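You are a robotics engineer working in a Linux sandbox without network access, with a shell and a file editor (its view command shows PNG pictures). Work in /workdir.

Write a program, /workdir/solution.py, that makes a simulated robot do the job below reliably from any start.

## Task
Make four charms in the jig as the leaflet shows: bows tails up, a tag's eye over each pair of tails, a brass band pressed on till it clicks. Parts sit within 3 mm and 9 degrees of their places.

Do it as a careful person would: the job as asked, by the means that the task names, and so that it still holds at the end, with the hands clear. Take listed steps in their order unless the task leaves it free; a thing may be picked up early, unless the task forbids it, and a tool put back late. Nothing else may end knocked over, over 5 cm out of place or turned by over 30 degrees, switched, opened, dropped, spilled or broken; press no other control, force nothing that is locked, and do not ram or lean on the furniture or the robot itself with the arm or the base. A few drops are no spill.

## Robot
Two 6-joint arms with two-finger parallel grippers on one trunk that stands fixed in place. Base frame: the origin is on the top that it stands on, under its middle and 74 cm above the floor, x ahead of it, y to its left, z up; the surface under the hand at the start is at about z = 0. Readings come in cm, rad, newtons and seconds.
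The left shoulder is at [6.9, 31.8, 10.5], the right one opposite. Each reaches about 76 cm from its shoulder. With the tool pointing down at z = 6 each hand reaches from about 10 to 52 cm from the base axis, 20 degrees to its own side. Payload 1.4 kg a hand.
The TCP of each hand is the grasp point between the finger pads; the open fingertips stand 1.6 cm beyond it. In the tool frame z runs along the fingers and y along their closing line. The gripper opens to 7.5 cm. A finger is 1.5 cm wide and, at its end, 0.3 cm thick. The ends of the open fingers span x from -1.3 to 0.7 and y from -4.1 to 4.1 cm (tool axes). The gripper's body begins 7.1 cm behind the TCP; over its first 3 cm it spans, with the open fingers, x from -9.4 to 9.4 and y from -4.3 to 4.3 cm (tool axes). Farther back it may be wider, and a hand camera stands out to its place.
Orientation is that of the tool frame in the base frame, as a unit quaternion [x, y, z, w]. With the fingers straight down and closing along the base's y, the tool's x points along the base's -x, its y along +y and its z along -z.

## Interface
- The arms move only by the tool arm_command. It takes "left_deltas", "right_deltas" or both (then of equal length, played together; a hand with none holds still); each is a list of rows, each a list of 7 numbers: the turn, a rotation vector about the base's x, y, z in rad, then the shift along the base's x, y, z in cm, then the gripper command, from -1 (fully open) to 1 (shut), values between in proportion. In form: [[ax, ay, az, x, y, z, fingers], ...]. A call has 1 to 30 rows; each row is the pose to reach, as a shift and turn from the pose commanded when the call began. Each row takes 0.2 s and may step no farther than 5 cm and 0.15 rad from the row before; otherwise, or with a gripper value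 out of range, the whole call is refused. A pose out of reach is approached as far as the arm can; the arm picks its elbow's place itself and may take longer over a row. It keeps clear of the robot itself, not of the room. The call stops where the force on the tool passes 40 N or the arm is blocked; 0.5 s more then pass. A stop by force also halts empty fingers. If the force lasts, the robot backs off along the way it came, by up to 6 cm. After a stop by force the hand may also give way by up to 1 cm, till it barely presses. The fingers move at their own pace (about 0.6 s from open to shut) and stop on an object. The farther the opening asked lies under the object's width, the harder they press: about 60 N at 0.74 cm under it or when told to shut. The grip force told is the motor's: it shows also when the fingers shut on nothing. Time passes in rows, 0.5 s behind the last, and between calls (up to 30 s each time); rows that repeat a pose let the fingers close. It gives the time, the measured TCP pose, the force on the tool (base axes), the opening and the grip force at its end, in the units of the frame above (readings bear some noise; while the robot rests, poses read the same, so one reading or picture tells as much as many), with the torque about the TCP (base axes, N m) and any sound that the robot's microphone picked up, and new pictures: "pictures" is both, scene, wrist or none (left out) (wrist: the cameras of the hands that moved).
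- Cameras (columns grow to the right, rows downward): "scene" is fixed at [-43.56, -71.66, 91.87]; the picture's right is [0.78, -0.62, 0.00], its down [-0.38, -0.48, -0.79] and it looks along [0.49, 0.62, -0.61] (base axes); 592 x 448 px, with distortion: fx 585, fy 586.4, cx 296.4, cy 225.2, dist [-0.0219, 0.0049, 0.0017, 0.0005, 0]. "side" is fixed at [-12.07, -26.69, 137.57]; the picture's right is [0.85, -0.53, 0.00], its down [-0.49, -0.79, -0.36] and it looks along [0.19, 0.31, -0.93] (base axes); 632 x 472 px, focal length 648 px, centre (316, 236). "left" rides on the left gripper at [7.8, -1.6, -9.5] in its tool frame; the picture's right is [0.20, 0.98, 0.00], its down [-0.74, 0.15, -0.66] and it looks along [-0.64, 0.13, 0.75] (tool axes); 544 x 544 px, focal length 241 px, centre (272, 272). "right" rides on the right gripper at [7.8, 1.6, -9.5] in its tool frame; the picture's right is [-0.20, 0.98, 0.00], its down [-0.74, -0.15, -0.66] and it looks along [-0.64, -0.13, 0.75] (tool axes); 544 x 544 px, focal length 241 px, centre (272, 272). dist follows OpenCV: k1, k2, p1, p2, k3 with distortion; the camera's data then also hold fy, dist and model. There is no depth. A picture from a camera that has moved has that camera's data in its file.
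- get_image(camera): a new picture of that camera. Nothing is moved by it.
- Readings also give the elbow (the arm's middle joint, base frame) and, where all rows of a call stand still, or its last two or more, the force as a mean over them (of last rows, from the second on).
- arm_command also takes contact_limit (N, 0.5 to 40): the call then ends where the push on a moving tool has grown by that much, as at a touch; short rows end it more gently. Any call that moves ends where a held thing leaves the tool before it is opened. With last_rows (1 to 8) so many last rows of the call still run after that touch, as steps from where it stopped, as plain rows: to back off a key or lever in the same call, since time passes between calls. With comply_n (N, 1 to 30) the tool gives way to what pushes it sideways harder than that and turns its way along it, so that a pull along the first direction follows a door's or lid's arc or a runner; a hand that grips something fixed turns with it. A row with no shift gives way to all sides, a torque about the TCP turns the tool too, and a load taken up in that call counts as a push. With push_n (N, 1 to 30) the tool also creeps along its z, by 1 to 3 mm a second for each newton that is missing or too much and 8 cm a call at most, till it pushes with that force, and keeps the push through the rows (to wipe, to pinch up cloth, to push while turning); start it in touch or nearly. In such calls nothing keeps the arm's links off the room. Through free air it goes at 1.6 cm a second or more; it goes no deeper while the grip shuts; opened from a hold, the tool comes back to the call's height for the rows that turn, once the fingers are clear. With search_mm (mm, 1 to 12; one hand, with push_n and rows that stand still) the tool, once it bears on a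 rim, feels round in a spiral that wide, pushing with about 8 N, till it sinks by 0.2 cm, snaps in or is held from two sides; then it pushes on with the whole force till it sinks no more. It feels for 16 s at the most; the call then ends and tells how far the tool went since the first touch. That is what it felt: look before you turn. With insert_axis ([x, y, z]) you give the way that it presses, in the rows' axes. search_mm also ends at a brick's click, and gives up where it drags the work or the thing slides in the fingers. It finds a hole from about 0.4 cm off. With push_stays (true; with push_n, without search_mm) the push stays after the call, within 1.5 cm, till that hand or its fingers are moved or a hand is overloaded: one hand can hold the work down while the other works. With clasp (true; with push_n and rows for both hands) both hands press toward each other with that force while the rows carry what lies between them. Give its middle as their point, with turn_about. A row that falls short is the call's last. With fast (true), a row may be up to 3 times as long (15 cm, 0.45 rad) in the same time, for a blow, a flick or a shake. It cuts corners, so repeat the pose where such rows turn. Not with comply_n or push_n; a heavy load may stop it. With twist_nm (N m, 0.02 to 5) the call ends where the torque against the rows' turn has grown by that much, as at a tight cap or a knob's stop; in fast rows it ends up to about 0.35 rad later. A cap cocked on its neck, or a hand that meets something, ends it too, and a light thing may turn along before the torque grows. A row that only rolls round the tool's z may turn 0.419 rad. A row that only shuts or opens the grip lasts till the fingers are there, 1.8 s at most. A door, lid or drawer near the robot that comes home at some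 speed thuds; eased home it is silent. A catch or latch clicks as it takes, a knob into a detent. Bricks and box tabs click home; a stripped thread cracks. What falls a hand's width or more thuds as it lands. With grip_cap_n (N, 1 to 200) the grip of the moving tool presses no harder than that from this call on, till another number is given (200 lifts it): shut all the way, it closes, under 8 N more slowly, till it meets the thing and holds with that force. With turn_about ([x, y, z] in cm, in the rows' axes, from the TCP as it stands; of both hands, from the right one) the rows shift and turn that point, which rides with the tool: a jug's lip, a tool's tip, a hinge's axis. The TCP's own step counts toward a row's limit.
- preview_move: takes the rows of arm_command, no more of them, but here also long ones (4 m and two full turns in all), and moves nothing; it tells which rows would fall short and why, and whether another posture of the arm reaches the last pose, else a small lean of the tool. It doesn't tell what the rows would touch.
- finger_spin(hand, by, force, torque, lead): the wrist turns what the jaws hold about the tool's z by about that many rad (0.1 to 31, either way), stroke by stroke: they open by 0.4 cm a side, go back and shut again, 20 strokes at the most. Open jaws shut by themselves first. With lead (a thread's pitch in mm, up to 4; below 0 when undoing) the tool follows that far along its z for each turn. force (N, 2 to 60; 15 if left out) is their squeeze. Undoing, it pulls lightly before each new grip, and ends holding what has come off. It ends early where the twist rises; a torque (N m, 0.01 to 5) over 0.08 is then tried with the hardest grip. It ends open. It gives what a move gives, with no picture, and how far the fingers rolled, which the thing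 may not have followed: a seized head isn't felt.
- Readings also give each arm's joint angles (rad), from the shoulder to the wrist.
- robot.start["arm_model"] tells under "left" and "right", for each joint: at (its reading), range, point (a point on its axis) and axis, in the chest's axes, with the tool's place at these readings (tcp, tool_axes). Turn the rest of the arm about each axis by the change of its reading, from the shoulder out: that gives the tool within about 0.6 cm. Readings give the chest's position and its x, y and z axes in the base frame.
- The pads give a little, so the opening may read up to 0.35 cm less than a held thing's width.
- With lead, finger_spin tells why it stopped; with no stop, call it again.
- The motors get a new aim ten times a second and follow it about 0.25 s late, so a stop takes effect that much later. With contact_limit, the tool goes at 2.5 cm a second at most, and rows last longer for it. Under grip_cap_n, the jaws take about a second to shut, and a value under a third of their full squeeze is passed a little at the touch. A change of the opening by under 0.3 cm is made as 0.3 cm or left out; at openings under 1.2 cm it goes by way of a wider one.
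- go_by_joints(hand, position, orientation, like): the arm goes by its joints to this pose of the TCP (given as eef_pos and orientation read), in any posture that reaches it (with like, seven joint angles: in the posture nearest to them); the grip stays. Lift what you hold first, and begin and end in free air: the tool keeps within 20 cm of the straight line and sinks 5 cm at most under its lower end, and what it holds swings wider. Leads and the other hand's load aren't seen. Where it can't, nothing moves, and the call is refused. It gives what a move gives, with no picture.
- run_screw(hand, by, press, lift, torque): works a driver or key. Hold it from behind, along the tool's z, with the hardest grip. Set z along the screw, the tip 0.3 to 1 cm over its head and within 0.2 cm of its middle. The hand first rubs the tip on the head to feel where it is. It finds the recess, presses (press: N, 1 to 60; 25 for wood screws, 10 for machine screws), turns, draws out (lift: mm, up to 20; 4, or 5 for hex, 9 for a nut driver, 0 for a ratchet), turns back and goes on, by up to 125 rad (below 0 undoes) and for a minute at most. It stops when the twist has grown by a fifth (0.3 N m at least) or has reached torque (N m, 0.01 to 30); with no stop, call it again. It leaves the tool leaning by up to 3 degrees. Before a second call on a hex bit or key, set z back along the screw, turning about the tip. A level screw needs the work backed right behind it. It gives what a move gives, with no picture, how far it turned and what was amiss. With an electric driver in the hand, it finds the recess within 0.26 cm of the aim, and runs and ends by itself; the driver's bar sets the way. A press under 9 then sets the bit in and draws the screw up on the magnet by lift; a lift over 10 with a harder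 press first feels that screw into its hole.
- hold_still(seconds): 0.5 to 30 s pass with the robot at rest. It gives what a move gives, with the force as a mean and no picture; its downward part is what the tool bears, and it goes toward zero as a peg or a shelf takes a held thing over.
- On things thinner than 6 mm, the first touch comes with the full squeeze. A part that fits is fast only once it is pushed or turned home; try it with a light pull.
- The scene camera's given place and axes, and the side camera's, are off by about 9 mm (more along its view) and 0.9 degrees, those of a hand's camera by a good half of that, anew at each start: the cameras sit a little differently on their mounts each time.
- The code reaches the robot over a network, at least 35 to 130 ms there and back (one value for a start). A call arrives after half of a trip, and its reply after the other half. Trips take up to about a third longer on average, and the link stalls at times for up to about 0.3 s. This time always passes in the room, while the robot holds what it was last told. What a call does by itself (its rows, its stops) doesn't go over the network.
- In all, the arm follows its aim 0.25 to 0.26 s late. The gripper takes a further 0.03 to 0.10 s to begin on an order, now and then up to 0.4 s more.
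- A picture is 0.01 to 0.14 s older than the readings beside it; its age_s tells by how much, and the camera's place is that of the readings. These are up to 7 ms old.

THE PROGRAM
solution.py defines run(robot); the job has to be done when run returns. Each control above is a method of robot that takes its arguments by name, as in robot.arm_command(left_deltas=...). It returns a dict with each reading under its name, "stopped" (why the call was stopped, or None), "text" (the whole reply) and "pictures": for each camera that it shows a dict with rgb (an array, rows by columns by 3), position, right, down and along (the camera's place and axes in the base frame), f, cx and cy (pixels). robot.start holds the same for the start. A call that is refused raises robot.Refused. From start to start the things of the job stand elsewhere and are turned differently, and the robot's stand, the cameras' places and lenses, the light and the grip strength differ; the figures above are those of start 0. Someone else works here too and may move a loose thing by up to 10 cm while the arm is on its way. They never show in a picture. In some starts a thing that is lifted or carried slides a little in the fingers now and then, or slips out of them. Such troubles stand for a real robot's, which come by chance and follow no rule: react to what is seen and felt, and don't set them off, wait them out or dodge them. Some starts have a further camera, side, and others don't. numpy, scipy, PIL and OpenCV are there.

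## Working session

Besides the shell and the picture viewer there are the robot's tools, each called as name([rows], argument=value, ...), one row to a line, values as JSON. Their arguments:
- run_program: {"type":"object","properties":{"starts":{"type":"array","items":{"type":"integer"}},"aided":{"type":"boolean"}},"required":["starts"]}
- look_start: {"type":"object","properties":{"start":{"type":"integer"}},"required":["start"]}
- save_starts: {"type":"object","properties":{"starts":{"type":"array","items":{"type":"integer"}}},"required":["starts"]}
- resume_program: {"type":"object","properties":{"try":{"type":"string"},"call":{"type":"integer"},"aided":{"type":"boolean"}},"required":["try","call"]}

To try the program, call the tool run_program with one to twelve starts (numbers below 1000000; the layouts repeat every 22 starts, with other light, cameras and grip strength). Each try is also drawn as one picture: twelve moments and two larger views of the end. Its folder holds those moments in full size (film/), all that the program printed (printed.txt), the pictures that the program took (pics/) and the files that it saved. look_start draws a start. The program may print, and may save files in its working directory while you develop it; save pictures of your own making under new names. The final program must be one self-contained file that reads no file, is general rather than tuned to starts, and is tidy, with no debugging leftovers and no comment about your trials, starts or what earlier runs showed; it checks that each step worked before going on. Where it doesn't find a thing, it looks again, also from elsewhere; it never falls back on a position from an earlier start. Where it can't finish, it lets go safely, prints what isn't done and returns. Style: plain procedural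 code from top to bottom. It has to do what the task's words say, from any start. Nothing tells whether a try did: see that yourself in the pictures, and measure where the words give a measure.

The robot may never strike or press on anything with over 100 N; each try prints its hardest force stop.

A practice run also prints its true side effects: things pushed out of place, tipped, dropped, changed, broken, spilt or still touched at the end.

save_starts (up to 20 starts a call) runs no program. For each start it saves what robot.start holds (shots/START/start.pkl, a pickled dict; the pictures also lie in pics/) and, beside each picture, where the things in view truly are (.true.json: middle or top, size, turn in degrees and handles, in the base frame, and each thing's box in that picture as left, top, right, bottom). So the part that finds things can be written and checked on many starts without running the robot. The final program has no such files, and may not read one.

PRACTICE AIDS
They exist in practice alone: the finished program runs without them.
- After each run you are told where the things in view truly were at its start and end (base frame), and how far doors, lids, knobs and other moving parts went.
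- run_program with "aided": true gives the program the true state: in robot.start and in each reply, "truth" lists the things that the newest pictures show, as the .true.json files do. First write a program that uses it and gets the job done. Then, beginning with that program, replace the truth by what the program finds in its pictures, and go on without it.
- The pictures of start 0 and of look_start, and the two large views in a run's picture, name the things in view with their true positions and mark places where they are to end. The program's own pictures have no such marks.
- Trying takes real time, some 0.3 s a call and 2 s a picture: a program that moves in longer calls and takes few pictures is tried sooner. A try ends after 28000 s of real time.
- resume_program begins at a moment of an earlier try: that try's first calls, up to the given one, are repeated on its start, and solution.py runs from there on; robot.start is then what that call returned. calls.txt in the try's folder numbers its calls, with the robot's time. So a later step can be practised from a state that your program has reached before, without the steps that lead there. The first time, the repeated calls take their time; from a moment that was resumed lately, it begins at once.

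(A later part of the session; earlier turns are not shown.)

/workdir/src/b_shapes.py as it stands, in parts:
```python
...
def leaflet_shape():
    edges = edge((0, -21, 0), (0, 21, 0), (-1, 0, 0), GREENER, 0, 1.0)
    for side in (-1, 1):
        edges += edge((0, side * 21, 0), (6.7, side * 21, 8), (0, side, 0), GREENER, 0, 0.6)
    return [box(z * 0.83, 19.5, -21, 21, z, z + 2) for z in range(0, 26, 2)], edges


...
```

View /workdir/v/a.png

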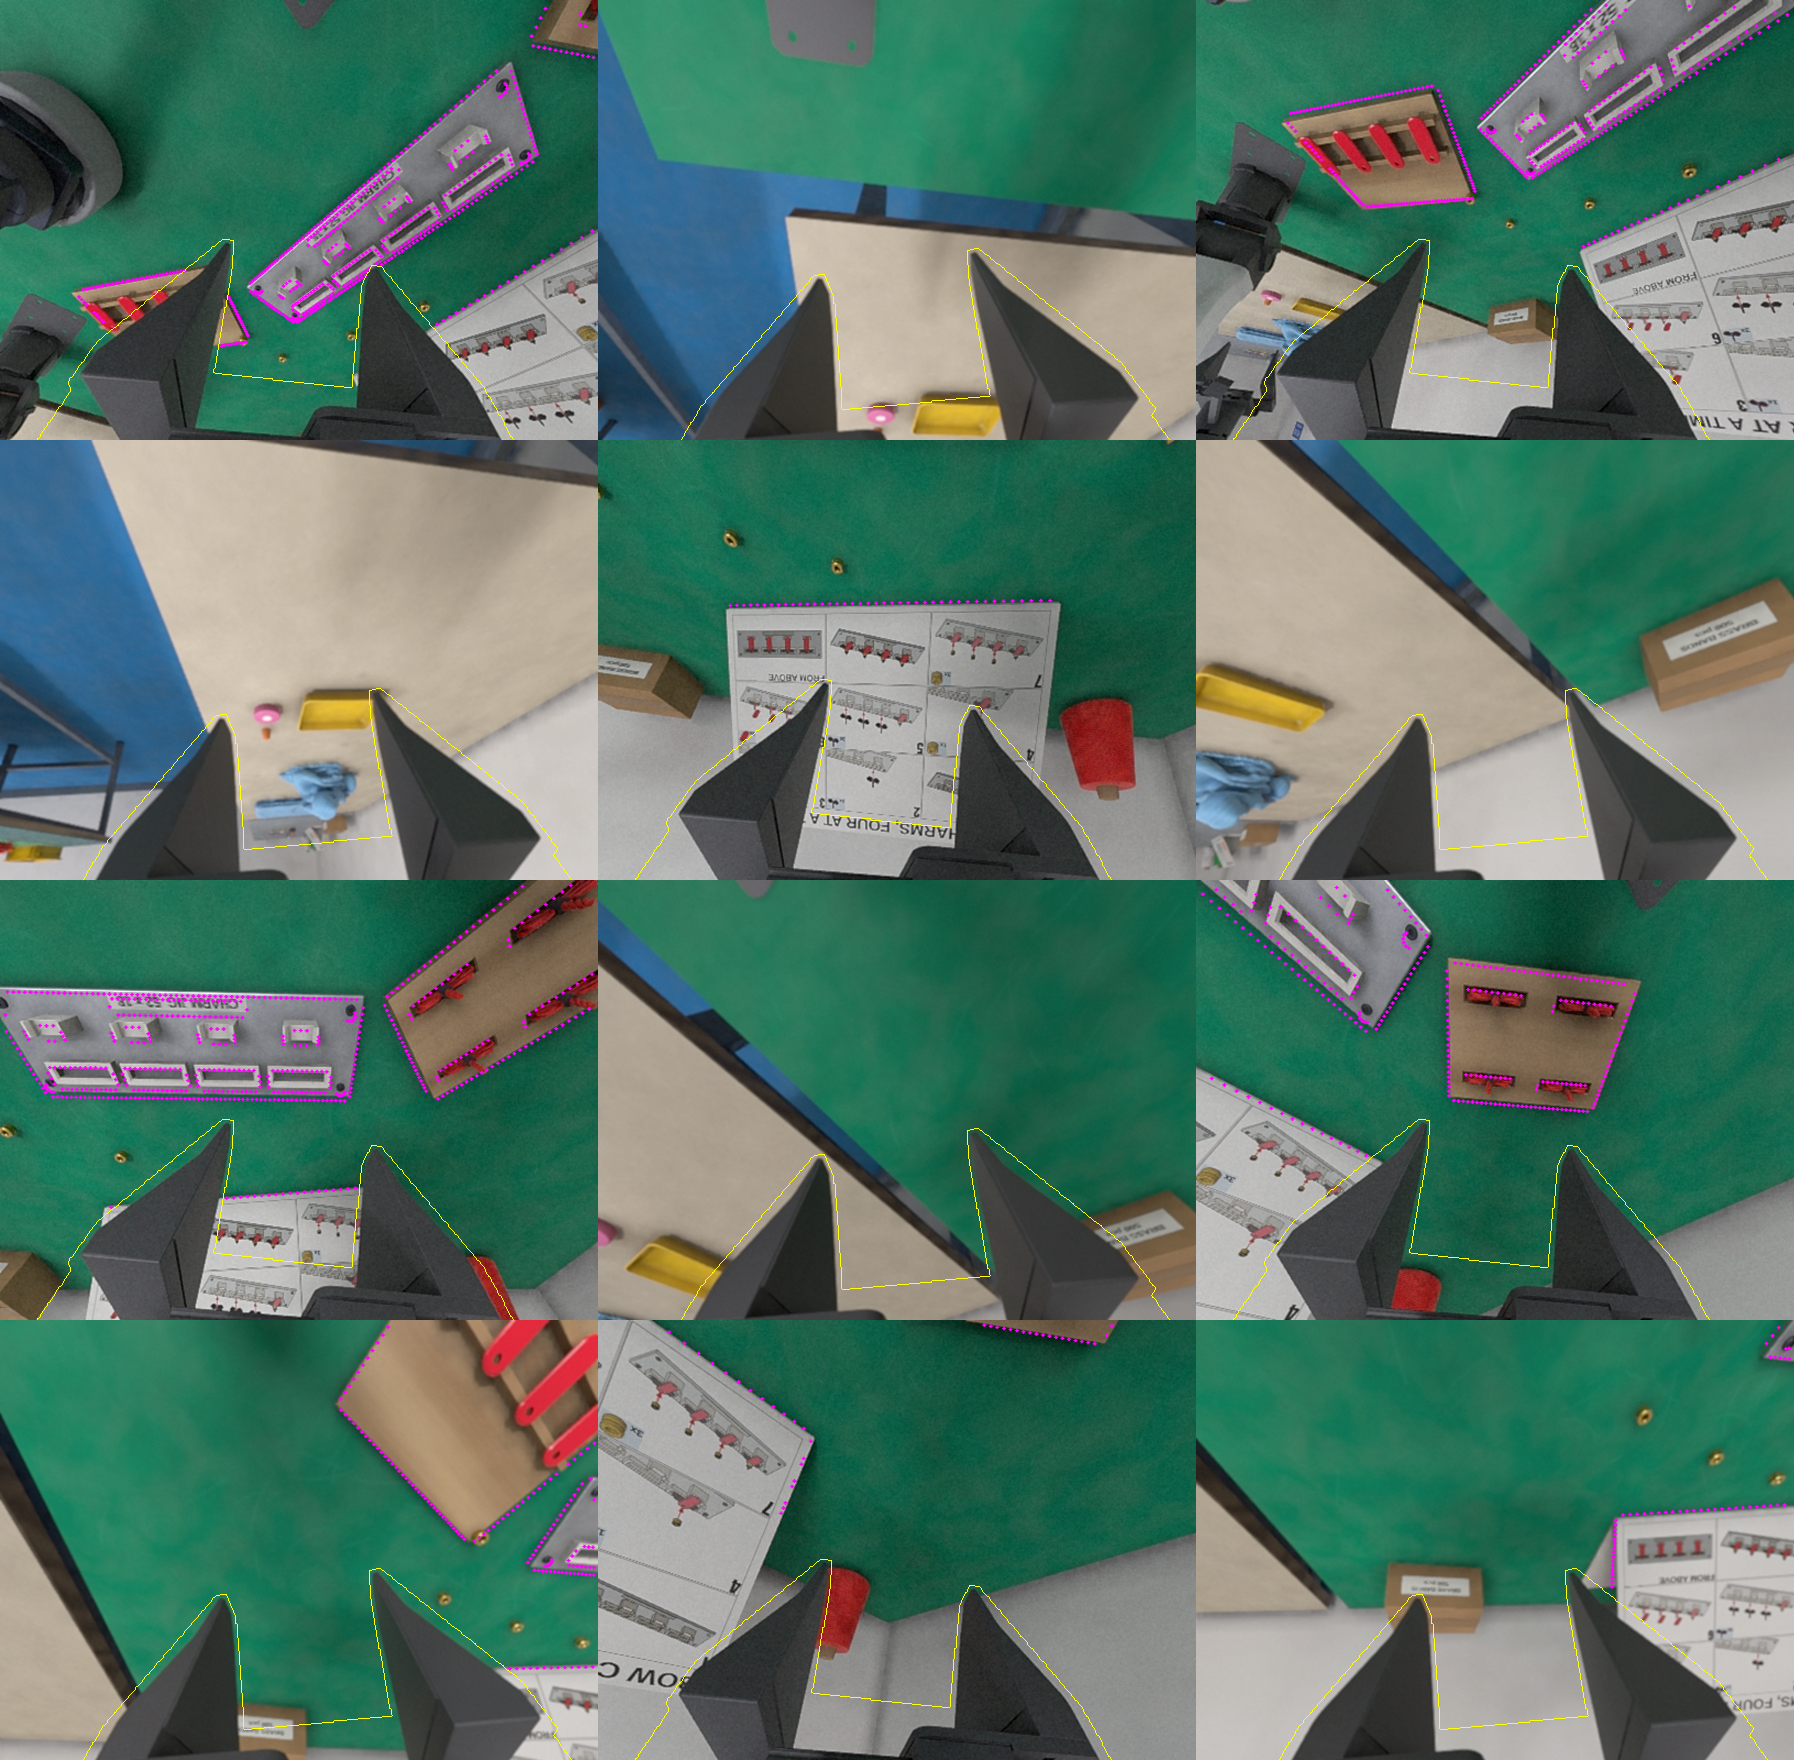

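```bash
cd /workdir && sed -i 's/(6.7, side \* 21, 8)/(5.8, side * 21, 8)/; s/z \* 0.83/z * 0.72/' src/b_shapes.py && python3 t1.py "range(1,12)" 2>&1 | cut -c1-200
```

```text
1 [0.98 0.99] [(0.85, 3), (0.82, 0), (0.72, 6), (0.49, 7), (0.46, 1), (0.44, 2), (0.44, 5), (0.4, 4)]
  jig [24.421 15.123 -0.    -0.015] [3, 0, 6, 7, 1] [array([ 1.,  5.,  2., 15., 15., 75.]), array([ -5.,  20., -17.,  38.,   8., -13.])]
   rest 0.9 [ 24.  -16.5   0.   18. ] [ 24.087 -16.593   0.002  17.208] [2, 3, 5, 6, 7, 8, 9] [24.7, -16.4, 0.9] 17.0
   holder 0.88 [17.  42.5  0.  18. ] [16.991 42.237  0.001 15.844] [5, 6, 8, 9] [17.5, 42.1, 0.8] 16.0
   leaflet 0.84 [41.5 20.   0.   6. ] [41.401 20.178  0.001  5.639] [2, 3, 4, 5, 6, 6, 7, 7, 8, 9] [52.3, 21.0, 13.3] 6.0
   [array([ 2.,  7.,  8., 11., 21., 75.]), array([-1., 15., -2., 24.,  8., -9.])] 4.8
2 [0.99 0.99] [(0.77, 3), (0.62, 6), (0.56, 0), (0.46, 1), (0.4, 4), (0.39, 5), (0.39, 7), (0.38, 2)]
  jig [20.31  25.293 -0.    -1.408] [3, 6, 0] [array([-10.,   4.,  -8., -13., -17.,  58.]), array([-8., 18.,  7., 35., -2., -2.])]
   rest 0.79 [33.5  3.5  0.   2. ] [33.324  3.376  0.     0.765] [2, 3, 4, 5, 7, 8, 9] [33.5, 3.6, 0.9] 2.0
   holder 0.84 [34. 54.  0. 10.] [34.151 53.872  0.002 11.075] [5, 6, 7, 8, 9] [33.3, 54.2, 0.8] 12.0
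   leaflet 0.83 [43.  30.5  0.  -2. ] [42.622 29.955  0.001 -1.082] [2, 3, 4, 5, 6, 7, 8] [52.2, 30.2, 13.3] 0.0
   [array([-24.,  -2.,   1., -18., -17.,  43.]), array([-24.,  18.,   0.,  46., -19., -15.])] 4.6
3 [0.99 0.98] [(0.84, 4), (0.82, 1), (0.77, 7), (0.53, 0), (0.45, 2), (0.44, 6), (0.44, 5), (0.41, 3)]
  jig [ 25.11  -14.401  -0.     -0.338] [4, 1, 7, 0] [array([ -1., -25., -20.,  14.,   4.,  -7.]), array([ -5.,  24., -18.,  11., -16.,  75.])]
   rest 0.85 [ 20.  -43.5   0.    2. ] [ 19.755 -43.454   0.002  -0.289] [2, 3, 4, 5, 6] [20.2, -43.8, 0.9] 0.0
   holder 0.89 [ 14.5   2.5   0.  -34. ] [ 14.739   2.504   0.003 -32.983] [2, 3, 9] [14.5, 2.0, 0.8] -32.0
   leaflet 0.87 [ 40.  -7.   0. -14.] [ 39.455  -6.605   0.003 -12.526] [2, 3, 4, 5, 6, 7, 8, 9] [49.7, -9.2, 13.3] -12.0
   [array([-16., -31.,  18., -29.,   0., -10.]), array([ -7.,  13.,  -1.,  10., -22.,  77.])] 4.8
4 [0.98 0.99] [(0.84, 4), (0.79, 7), (0.69, 1), (0.52, 5), (0.5, 6), (0.46, 2), (0.46, 0), (0.4, 3)]
  jig [ 24.239 -14.89   -0.      0.525] [4, 7, 1, 0] [array([ 11.,   4.,  -9.,  57.,  -1., -55.]), array([ 5.,  0., -1., 23., -5., -3.])]
   rest 0.89 [ 23. -47.   0. -10.] [ 23.338 -47.148   0.001 -11.772] [2, 3, 3, 4, 5, 6] [23.6, -47.3, 0.9] -12.0
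   holder 0.83 [29.5 14.5  0.  10. ] [30.102 14.476  0.002  8.613] [2, 3, 4, 5, 8, 9] [30.7, 14.5, 0.8] 8.0
   leaflet 0.85 [44.  -6.5  0.  14. ] [42.989 -5.724  0.003 13.559] [2, 3, 4, 5, 5, 6, 7, 8, 9] [53.9, -4.0, 13.3] 14.0
   [array([  8.,   3.,   8.,  33.,  -0., -51.]), array([ 4.,  4.,  3., 20., -8., -3.])] 4.8
5 [0.99 1.  ] [(0.86, 0), (0.71, 6), (0.68, 1), (0.66, 7), (0.65, 3), (0.45, 2), (0.42, 5), (0.37, 4)]
  jig [24.642  5.059 -0.    -0.795] [0, 6, 1, 7, 3, 4] [array([-16.,   8., -14.,   1., -15.,  47.]), array([-19.,  22., -17.,  48.,  -5.,  33.])]
   rest 0.89 [ 22.5 -26.    0.  -22. ] [ 22.124 -26.175   0.002 -21.957] [2, 3, 5, 6, 9] [23.2, -26.0, 0.9] -21.0
   holder 0.88 [29. 34.  0. 22.] [29.104 34.173  0.003 23.34 ] [2, 4, 5, 6, 7, 8] [28.9, 34.2, 0.8] 25.0
   leaflet 0.87 [ 42.5   7.5   0.  -10. ] [42.016  7.915  0.003 -9.272] [2, 3, 4, 5, 6, 6, 7, 8, 9] [52.3, 6.4, 13.3] -8.0
   [array([-22.,  -1.,   4., -10., -18.,  47.]), array([-19.,  16.,  -2.,  40., -10.,  37.])] 4.7
6 [0.98 0.98] [(0.87, 1), (0.86, 4), (0.81, 7), (0.55, 0), (0.47, 5), (0.47, 6), (0.47, 2), (0.4, 3)]
  jig [ 24.892 -15.334  -0.     -0.654] [1, 4, 7, 0] [array([-12.,  23., -51.,  12., -37.,  54.]), array([  3.,  12.,  -9.,   7.,  27., -39.])]
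   rest 0.84 [ 17.  -47.5   0.  -18. ] [ 17.126 -47.005   0.001 -20.261] [2, 3, 5, 6] [17.4, -46.4, 0.9] -20.0
   holder 0.88 [23.5 11.5  0.  14. ] [23.514 11.443  0.004 12.2  ] [2, 3, 5, 8, 9] [23.2, 11.5, 0.8] 13.0
   leaflet 0.85 [ 47.5 -13.5   0.   -6. ] [ 46.668 -12.591   0.003  -6.211] [2, 3, 4, 5, 5, 6, 7, 8, 9] [57.1, -14.0, 13.3] -6.0
   [array([-25.,  10., -13., -21., -45.,  45.]), array([  8.,  15.,  -2.,   0.,  23., -40.])] 4.8
7 [0.99 0.98] [(0.82, 1), (0.77, 7), (0.75, 0), (0.71, 6), (0.66, 4), (0.43, 5), (0.43, 2), (0.41, 3)]
  jig [24.754 -5.33  -0.    -1.062] [1, 7, 0, 6, 4] [array([-14.,  14., -29.,  -5.,  12.,  11.]), array([-8., 18., -8., 34., 35., -9.])]
   rest 0.84 [ 24.5 -38.    0.  -22. ] [ 24.551 -37.738   0.001 -24.622] [2, 3, 4, 5, 6] [25.6, -37.2, 0.9] -23.0
   holder 0.92 [ 25.5  25.5   0.  -34. ] [ 25.713  25.465   0.003 -34.281] [2, 5, 6, 8] [25.0, 26.1, 0.8] -33.0
   leaflet 0.86 [ 39.5 -10.5   0.   -6. ] [39.624 -9.202  0.    -6.256] [2, 3, 4, 5, 6, 7, 8, 9] [49.9, -9.9, 13.3] -4.0
   [array([-26.,   1.,   2., -37.,   2.,  14.]), array([-17.,   4.,   8.,  34.,  27.,  -7.])] 5.0
8 [0.99 0.99] [(0.85, 0), (0.8, 3), (0.69, 6), (0.51, 1), (0.49, 2), (0.44, 7), (0.41, 5), (0.38, 4)]
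  jig [24.819 15.263 -0.    -0.044] [0, 3, 6, 1, 7] [array([ -7.,   4.,  -1.,  14., -46., -20.]), array([ -3.,  24., -17.,  40.,  34.,  57.])]
   rest 0.86 [ 15.5 -12.    0.    2. ] [ 15.344 -12.023   0.002   2.7  ] [2, 3, 6, 8, 9] [15.7, -12.1, 0.9] 3.0
   holder 0.87 [ 28.  43.   0. -26.] [ 28.069  42.902   0.001 -25.866] [5, 6, 7, 8, 9] [28.2, 42.8, 0.8] -26.0
   leaflet 0.85 [ 46.5  10.    0.  -14. ] [ 45.722   9.891   0.001 -13.673] [2, 3, 4, 5, 6, 6, 7, 7, 8, 9] [56.3, 7.4, 13.3] -14.0
   [array([-14.,  10.,   1.,  11., -39., -25.]), array([-2., 19., -2., 30., 25., 62.])] 4.5
9 [0.98 0.98] [(0.81, 3), (0.78, 0), (0.76, 6), (0.5, 7), (0.46, 2), (0.45, 1), (0.41, 5), (0.39, 4)]
  jig [19.64  14.82  -0.    -0.976] [3, 0, 6, 7] [array([  2.,  10.,   5., -13.,  42.,  27.]), array([-11.,  -1.,   6.,  32.,  -2.,  -8.])]
   rest 0.85 [ 15.  -15.5   0.    2. ] [ 15.345 -14.998   0.002   1.678] [2, 3, 6, 9] [16.0, -15.0, 0.9] 3.0
   holder 0.89 [23.  43.5  0.  34. ] [23.453 43.347  0.    32.809] [5, 6, 7, 8, 9] [23.0, 43.6, 0.8] 34.0
   leaflet 0.89 [34.  3.  0. -6.] [33.66   3.348  0.003 -7.057] [2, 3, 4, 5, 6, 7, 8, 9] [44.1, 2.7, 13.3] -7.0
   [array([ -0.,  10.,  10., -20.,  42.,  22.]), array([-12.,   4.,  14.,  19.,  -8., -12.])] 4.9
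10 [0.97 0.99] [(0.72, 6), (0.45, 0), (0.42, 5), (0.41, 2), (0.41, 3), (0.4, 7), (0.4, 1), (0.35, 4)]
  jig [15.343 25.386  0.    -2.044] [6, 0] [array([ -3.,  -2.,   9., -21.,   3.,  43.]), array([  1.,  13.,  11.,   5.,  -2., -28.])]
   rest 0.82 [13.5 -4.5  0.   2. ] [13.557 -4.917  0.     0.824] [2, 3, 6, 8, 9] [13.6, -5.1, 0.9] 2.0
   holder 0.88 [12.5 57.   0.  22. ] [12.866 57.269  0.001 21.049] [6, 8, 8, 9] [11.9, 57.3, 0.8] 22.0
   leaflet 0.86 [35.5 18.   0.   2. ] [35.291 17.877  0.002  3.082] [2, 3, 4, 5, 6, 6, 8, 9] [45.3, 18.9, 13.3] 4.0
   [array([-16.,  -1.,  14., -34.,  -4.,  10.]), array([-14.,  14.,   6.,   7., -14., -64.])] 4.4
11 [0.99 0.99] [(0.81, 4), (0.81, 1), (0.75, 7), (0.5, 0), (0.49, 2), (0.47, 5), (0.46, 6), (0.41, 3)]
  jig [ 24.415 -15.314  -0.     -0.825] [4, 1, 7, 0, 6] [array([  3.,  -7., -23.,  41.,  36.,  -5.]), array([ 7., 13., -9., 23., 37., 26.])]
   rest 0.83 [ 32.5 -44.5   0.    2. ] [ 32.528 -44.936   0.001   0.791] [2, 3, 4, 5, 6, 7] [33.1, -44.5, 0.9] 1.0
   holder 0.87 [17.  7.  0. 30.] [17.209  6.89   0.003 28.506] [2, 3, 5, 9] [17.4, 7.3, 0.8] 29.0
   leaflet 0.86 [ 41.5  -6.    0.  -10. ] [41.059 -6.014  0.003 -8.413] [2, 3, 4, 5, 6, 7, 8, 9] [51.7, -7.1, 13.3] -8.0
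   [array([ -4., -11.,  12.,  -3.,  36., -10.]), array([ 4.,  9.,  1., 17., 34., 16.])] 4.8
```

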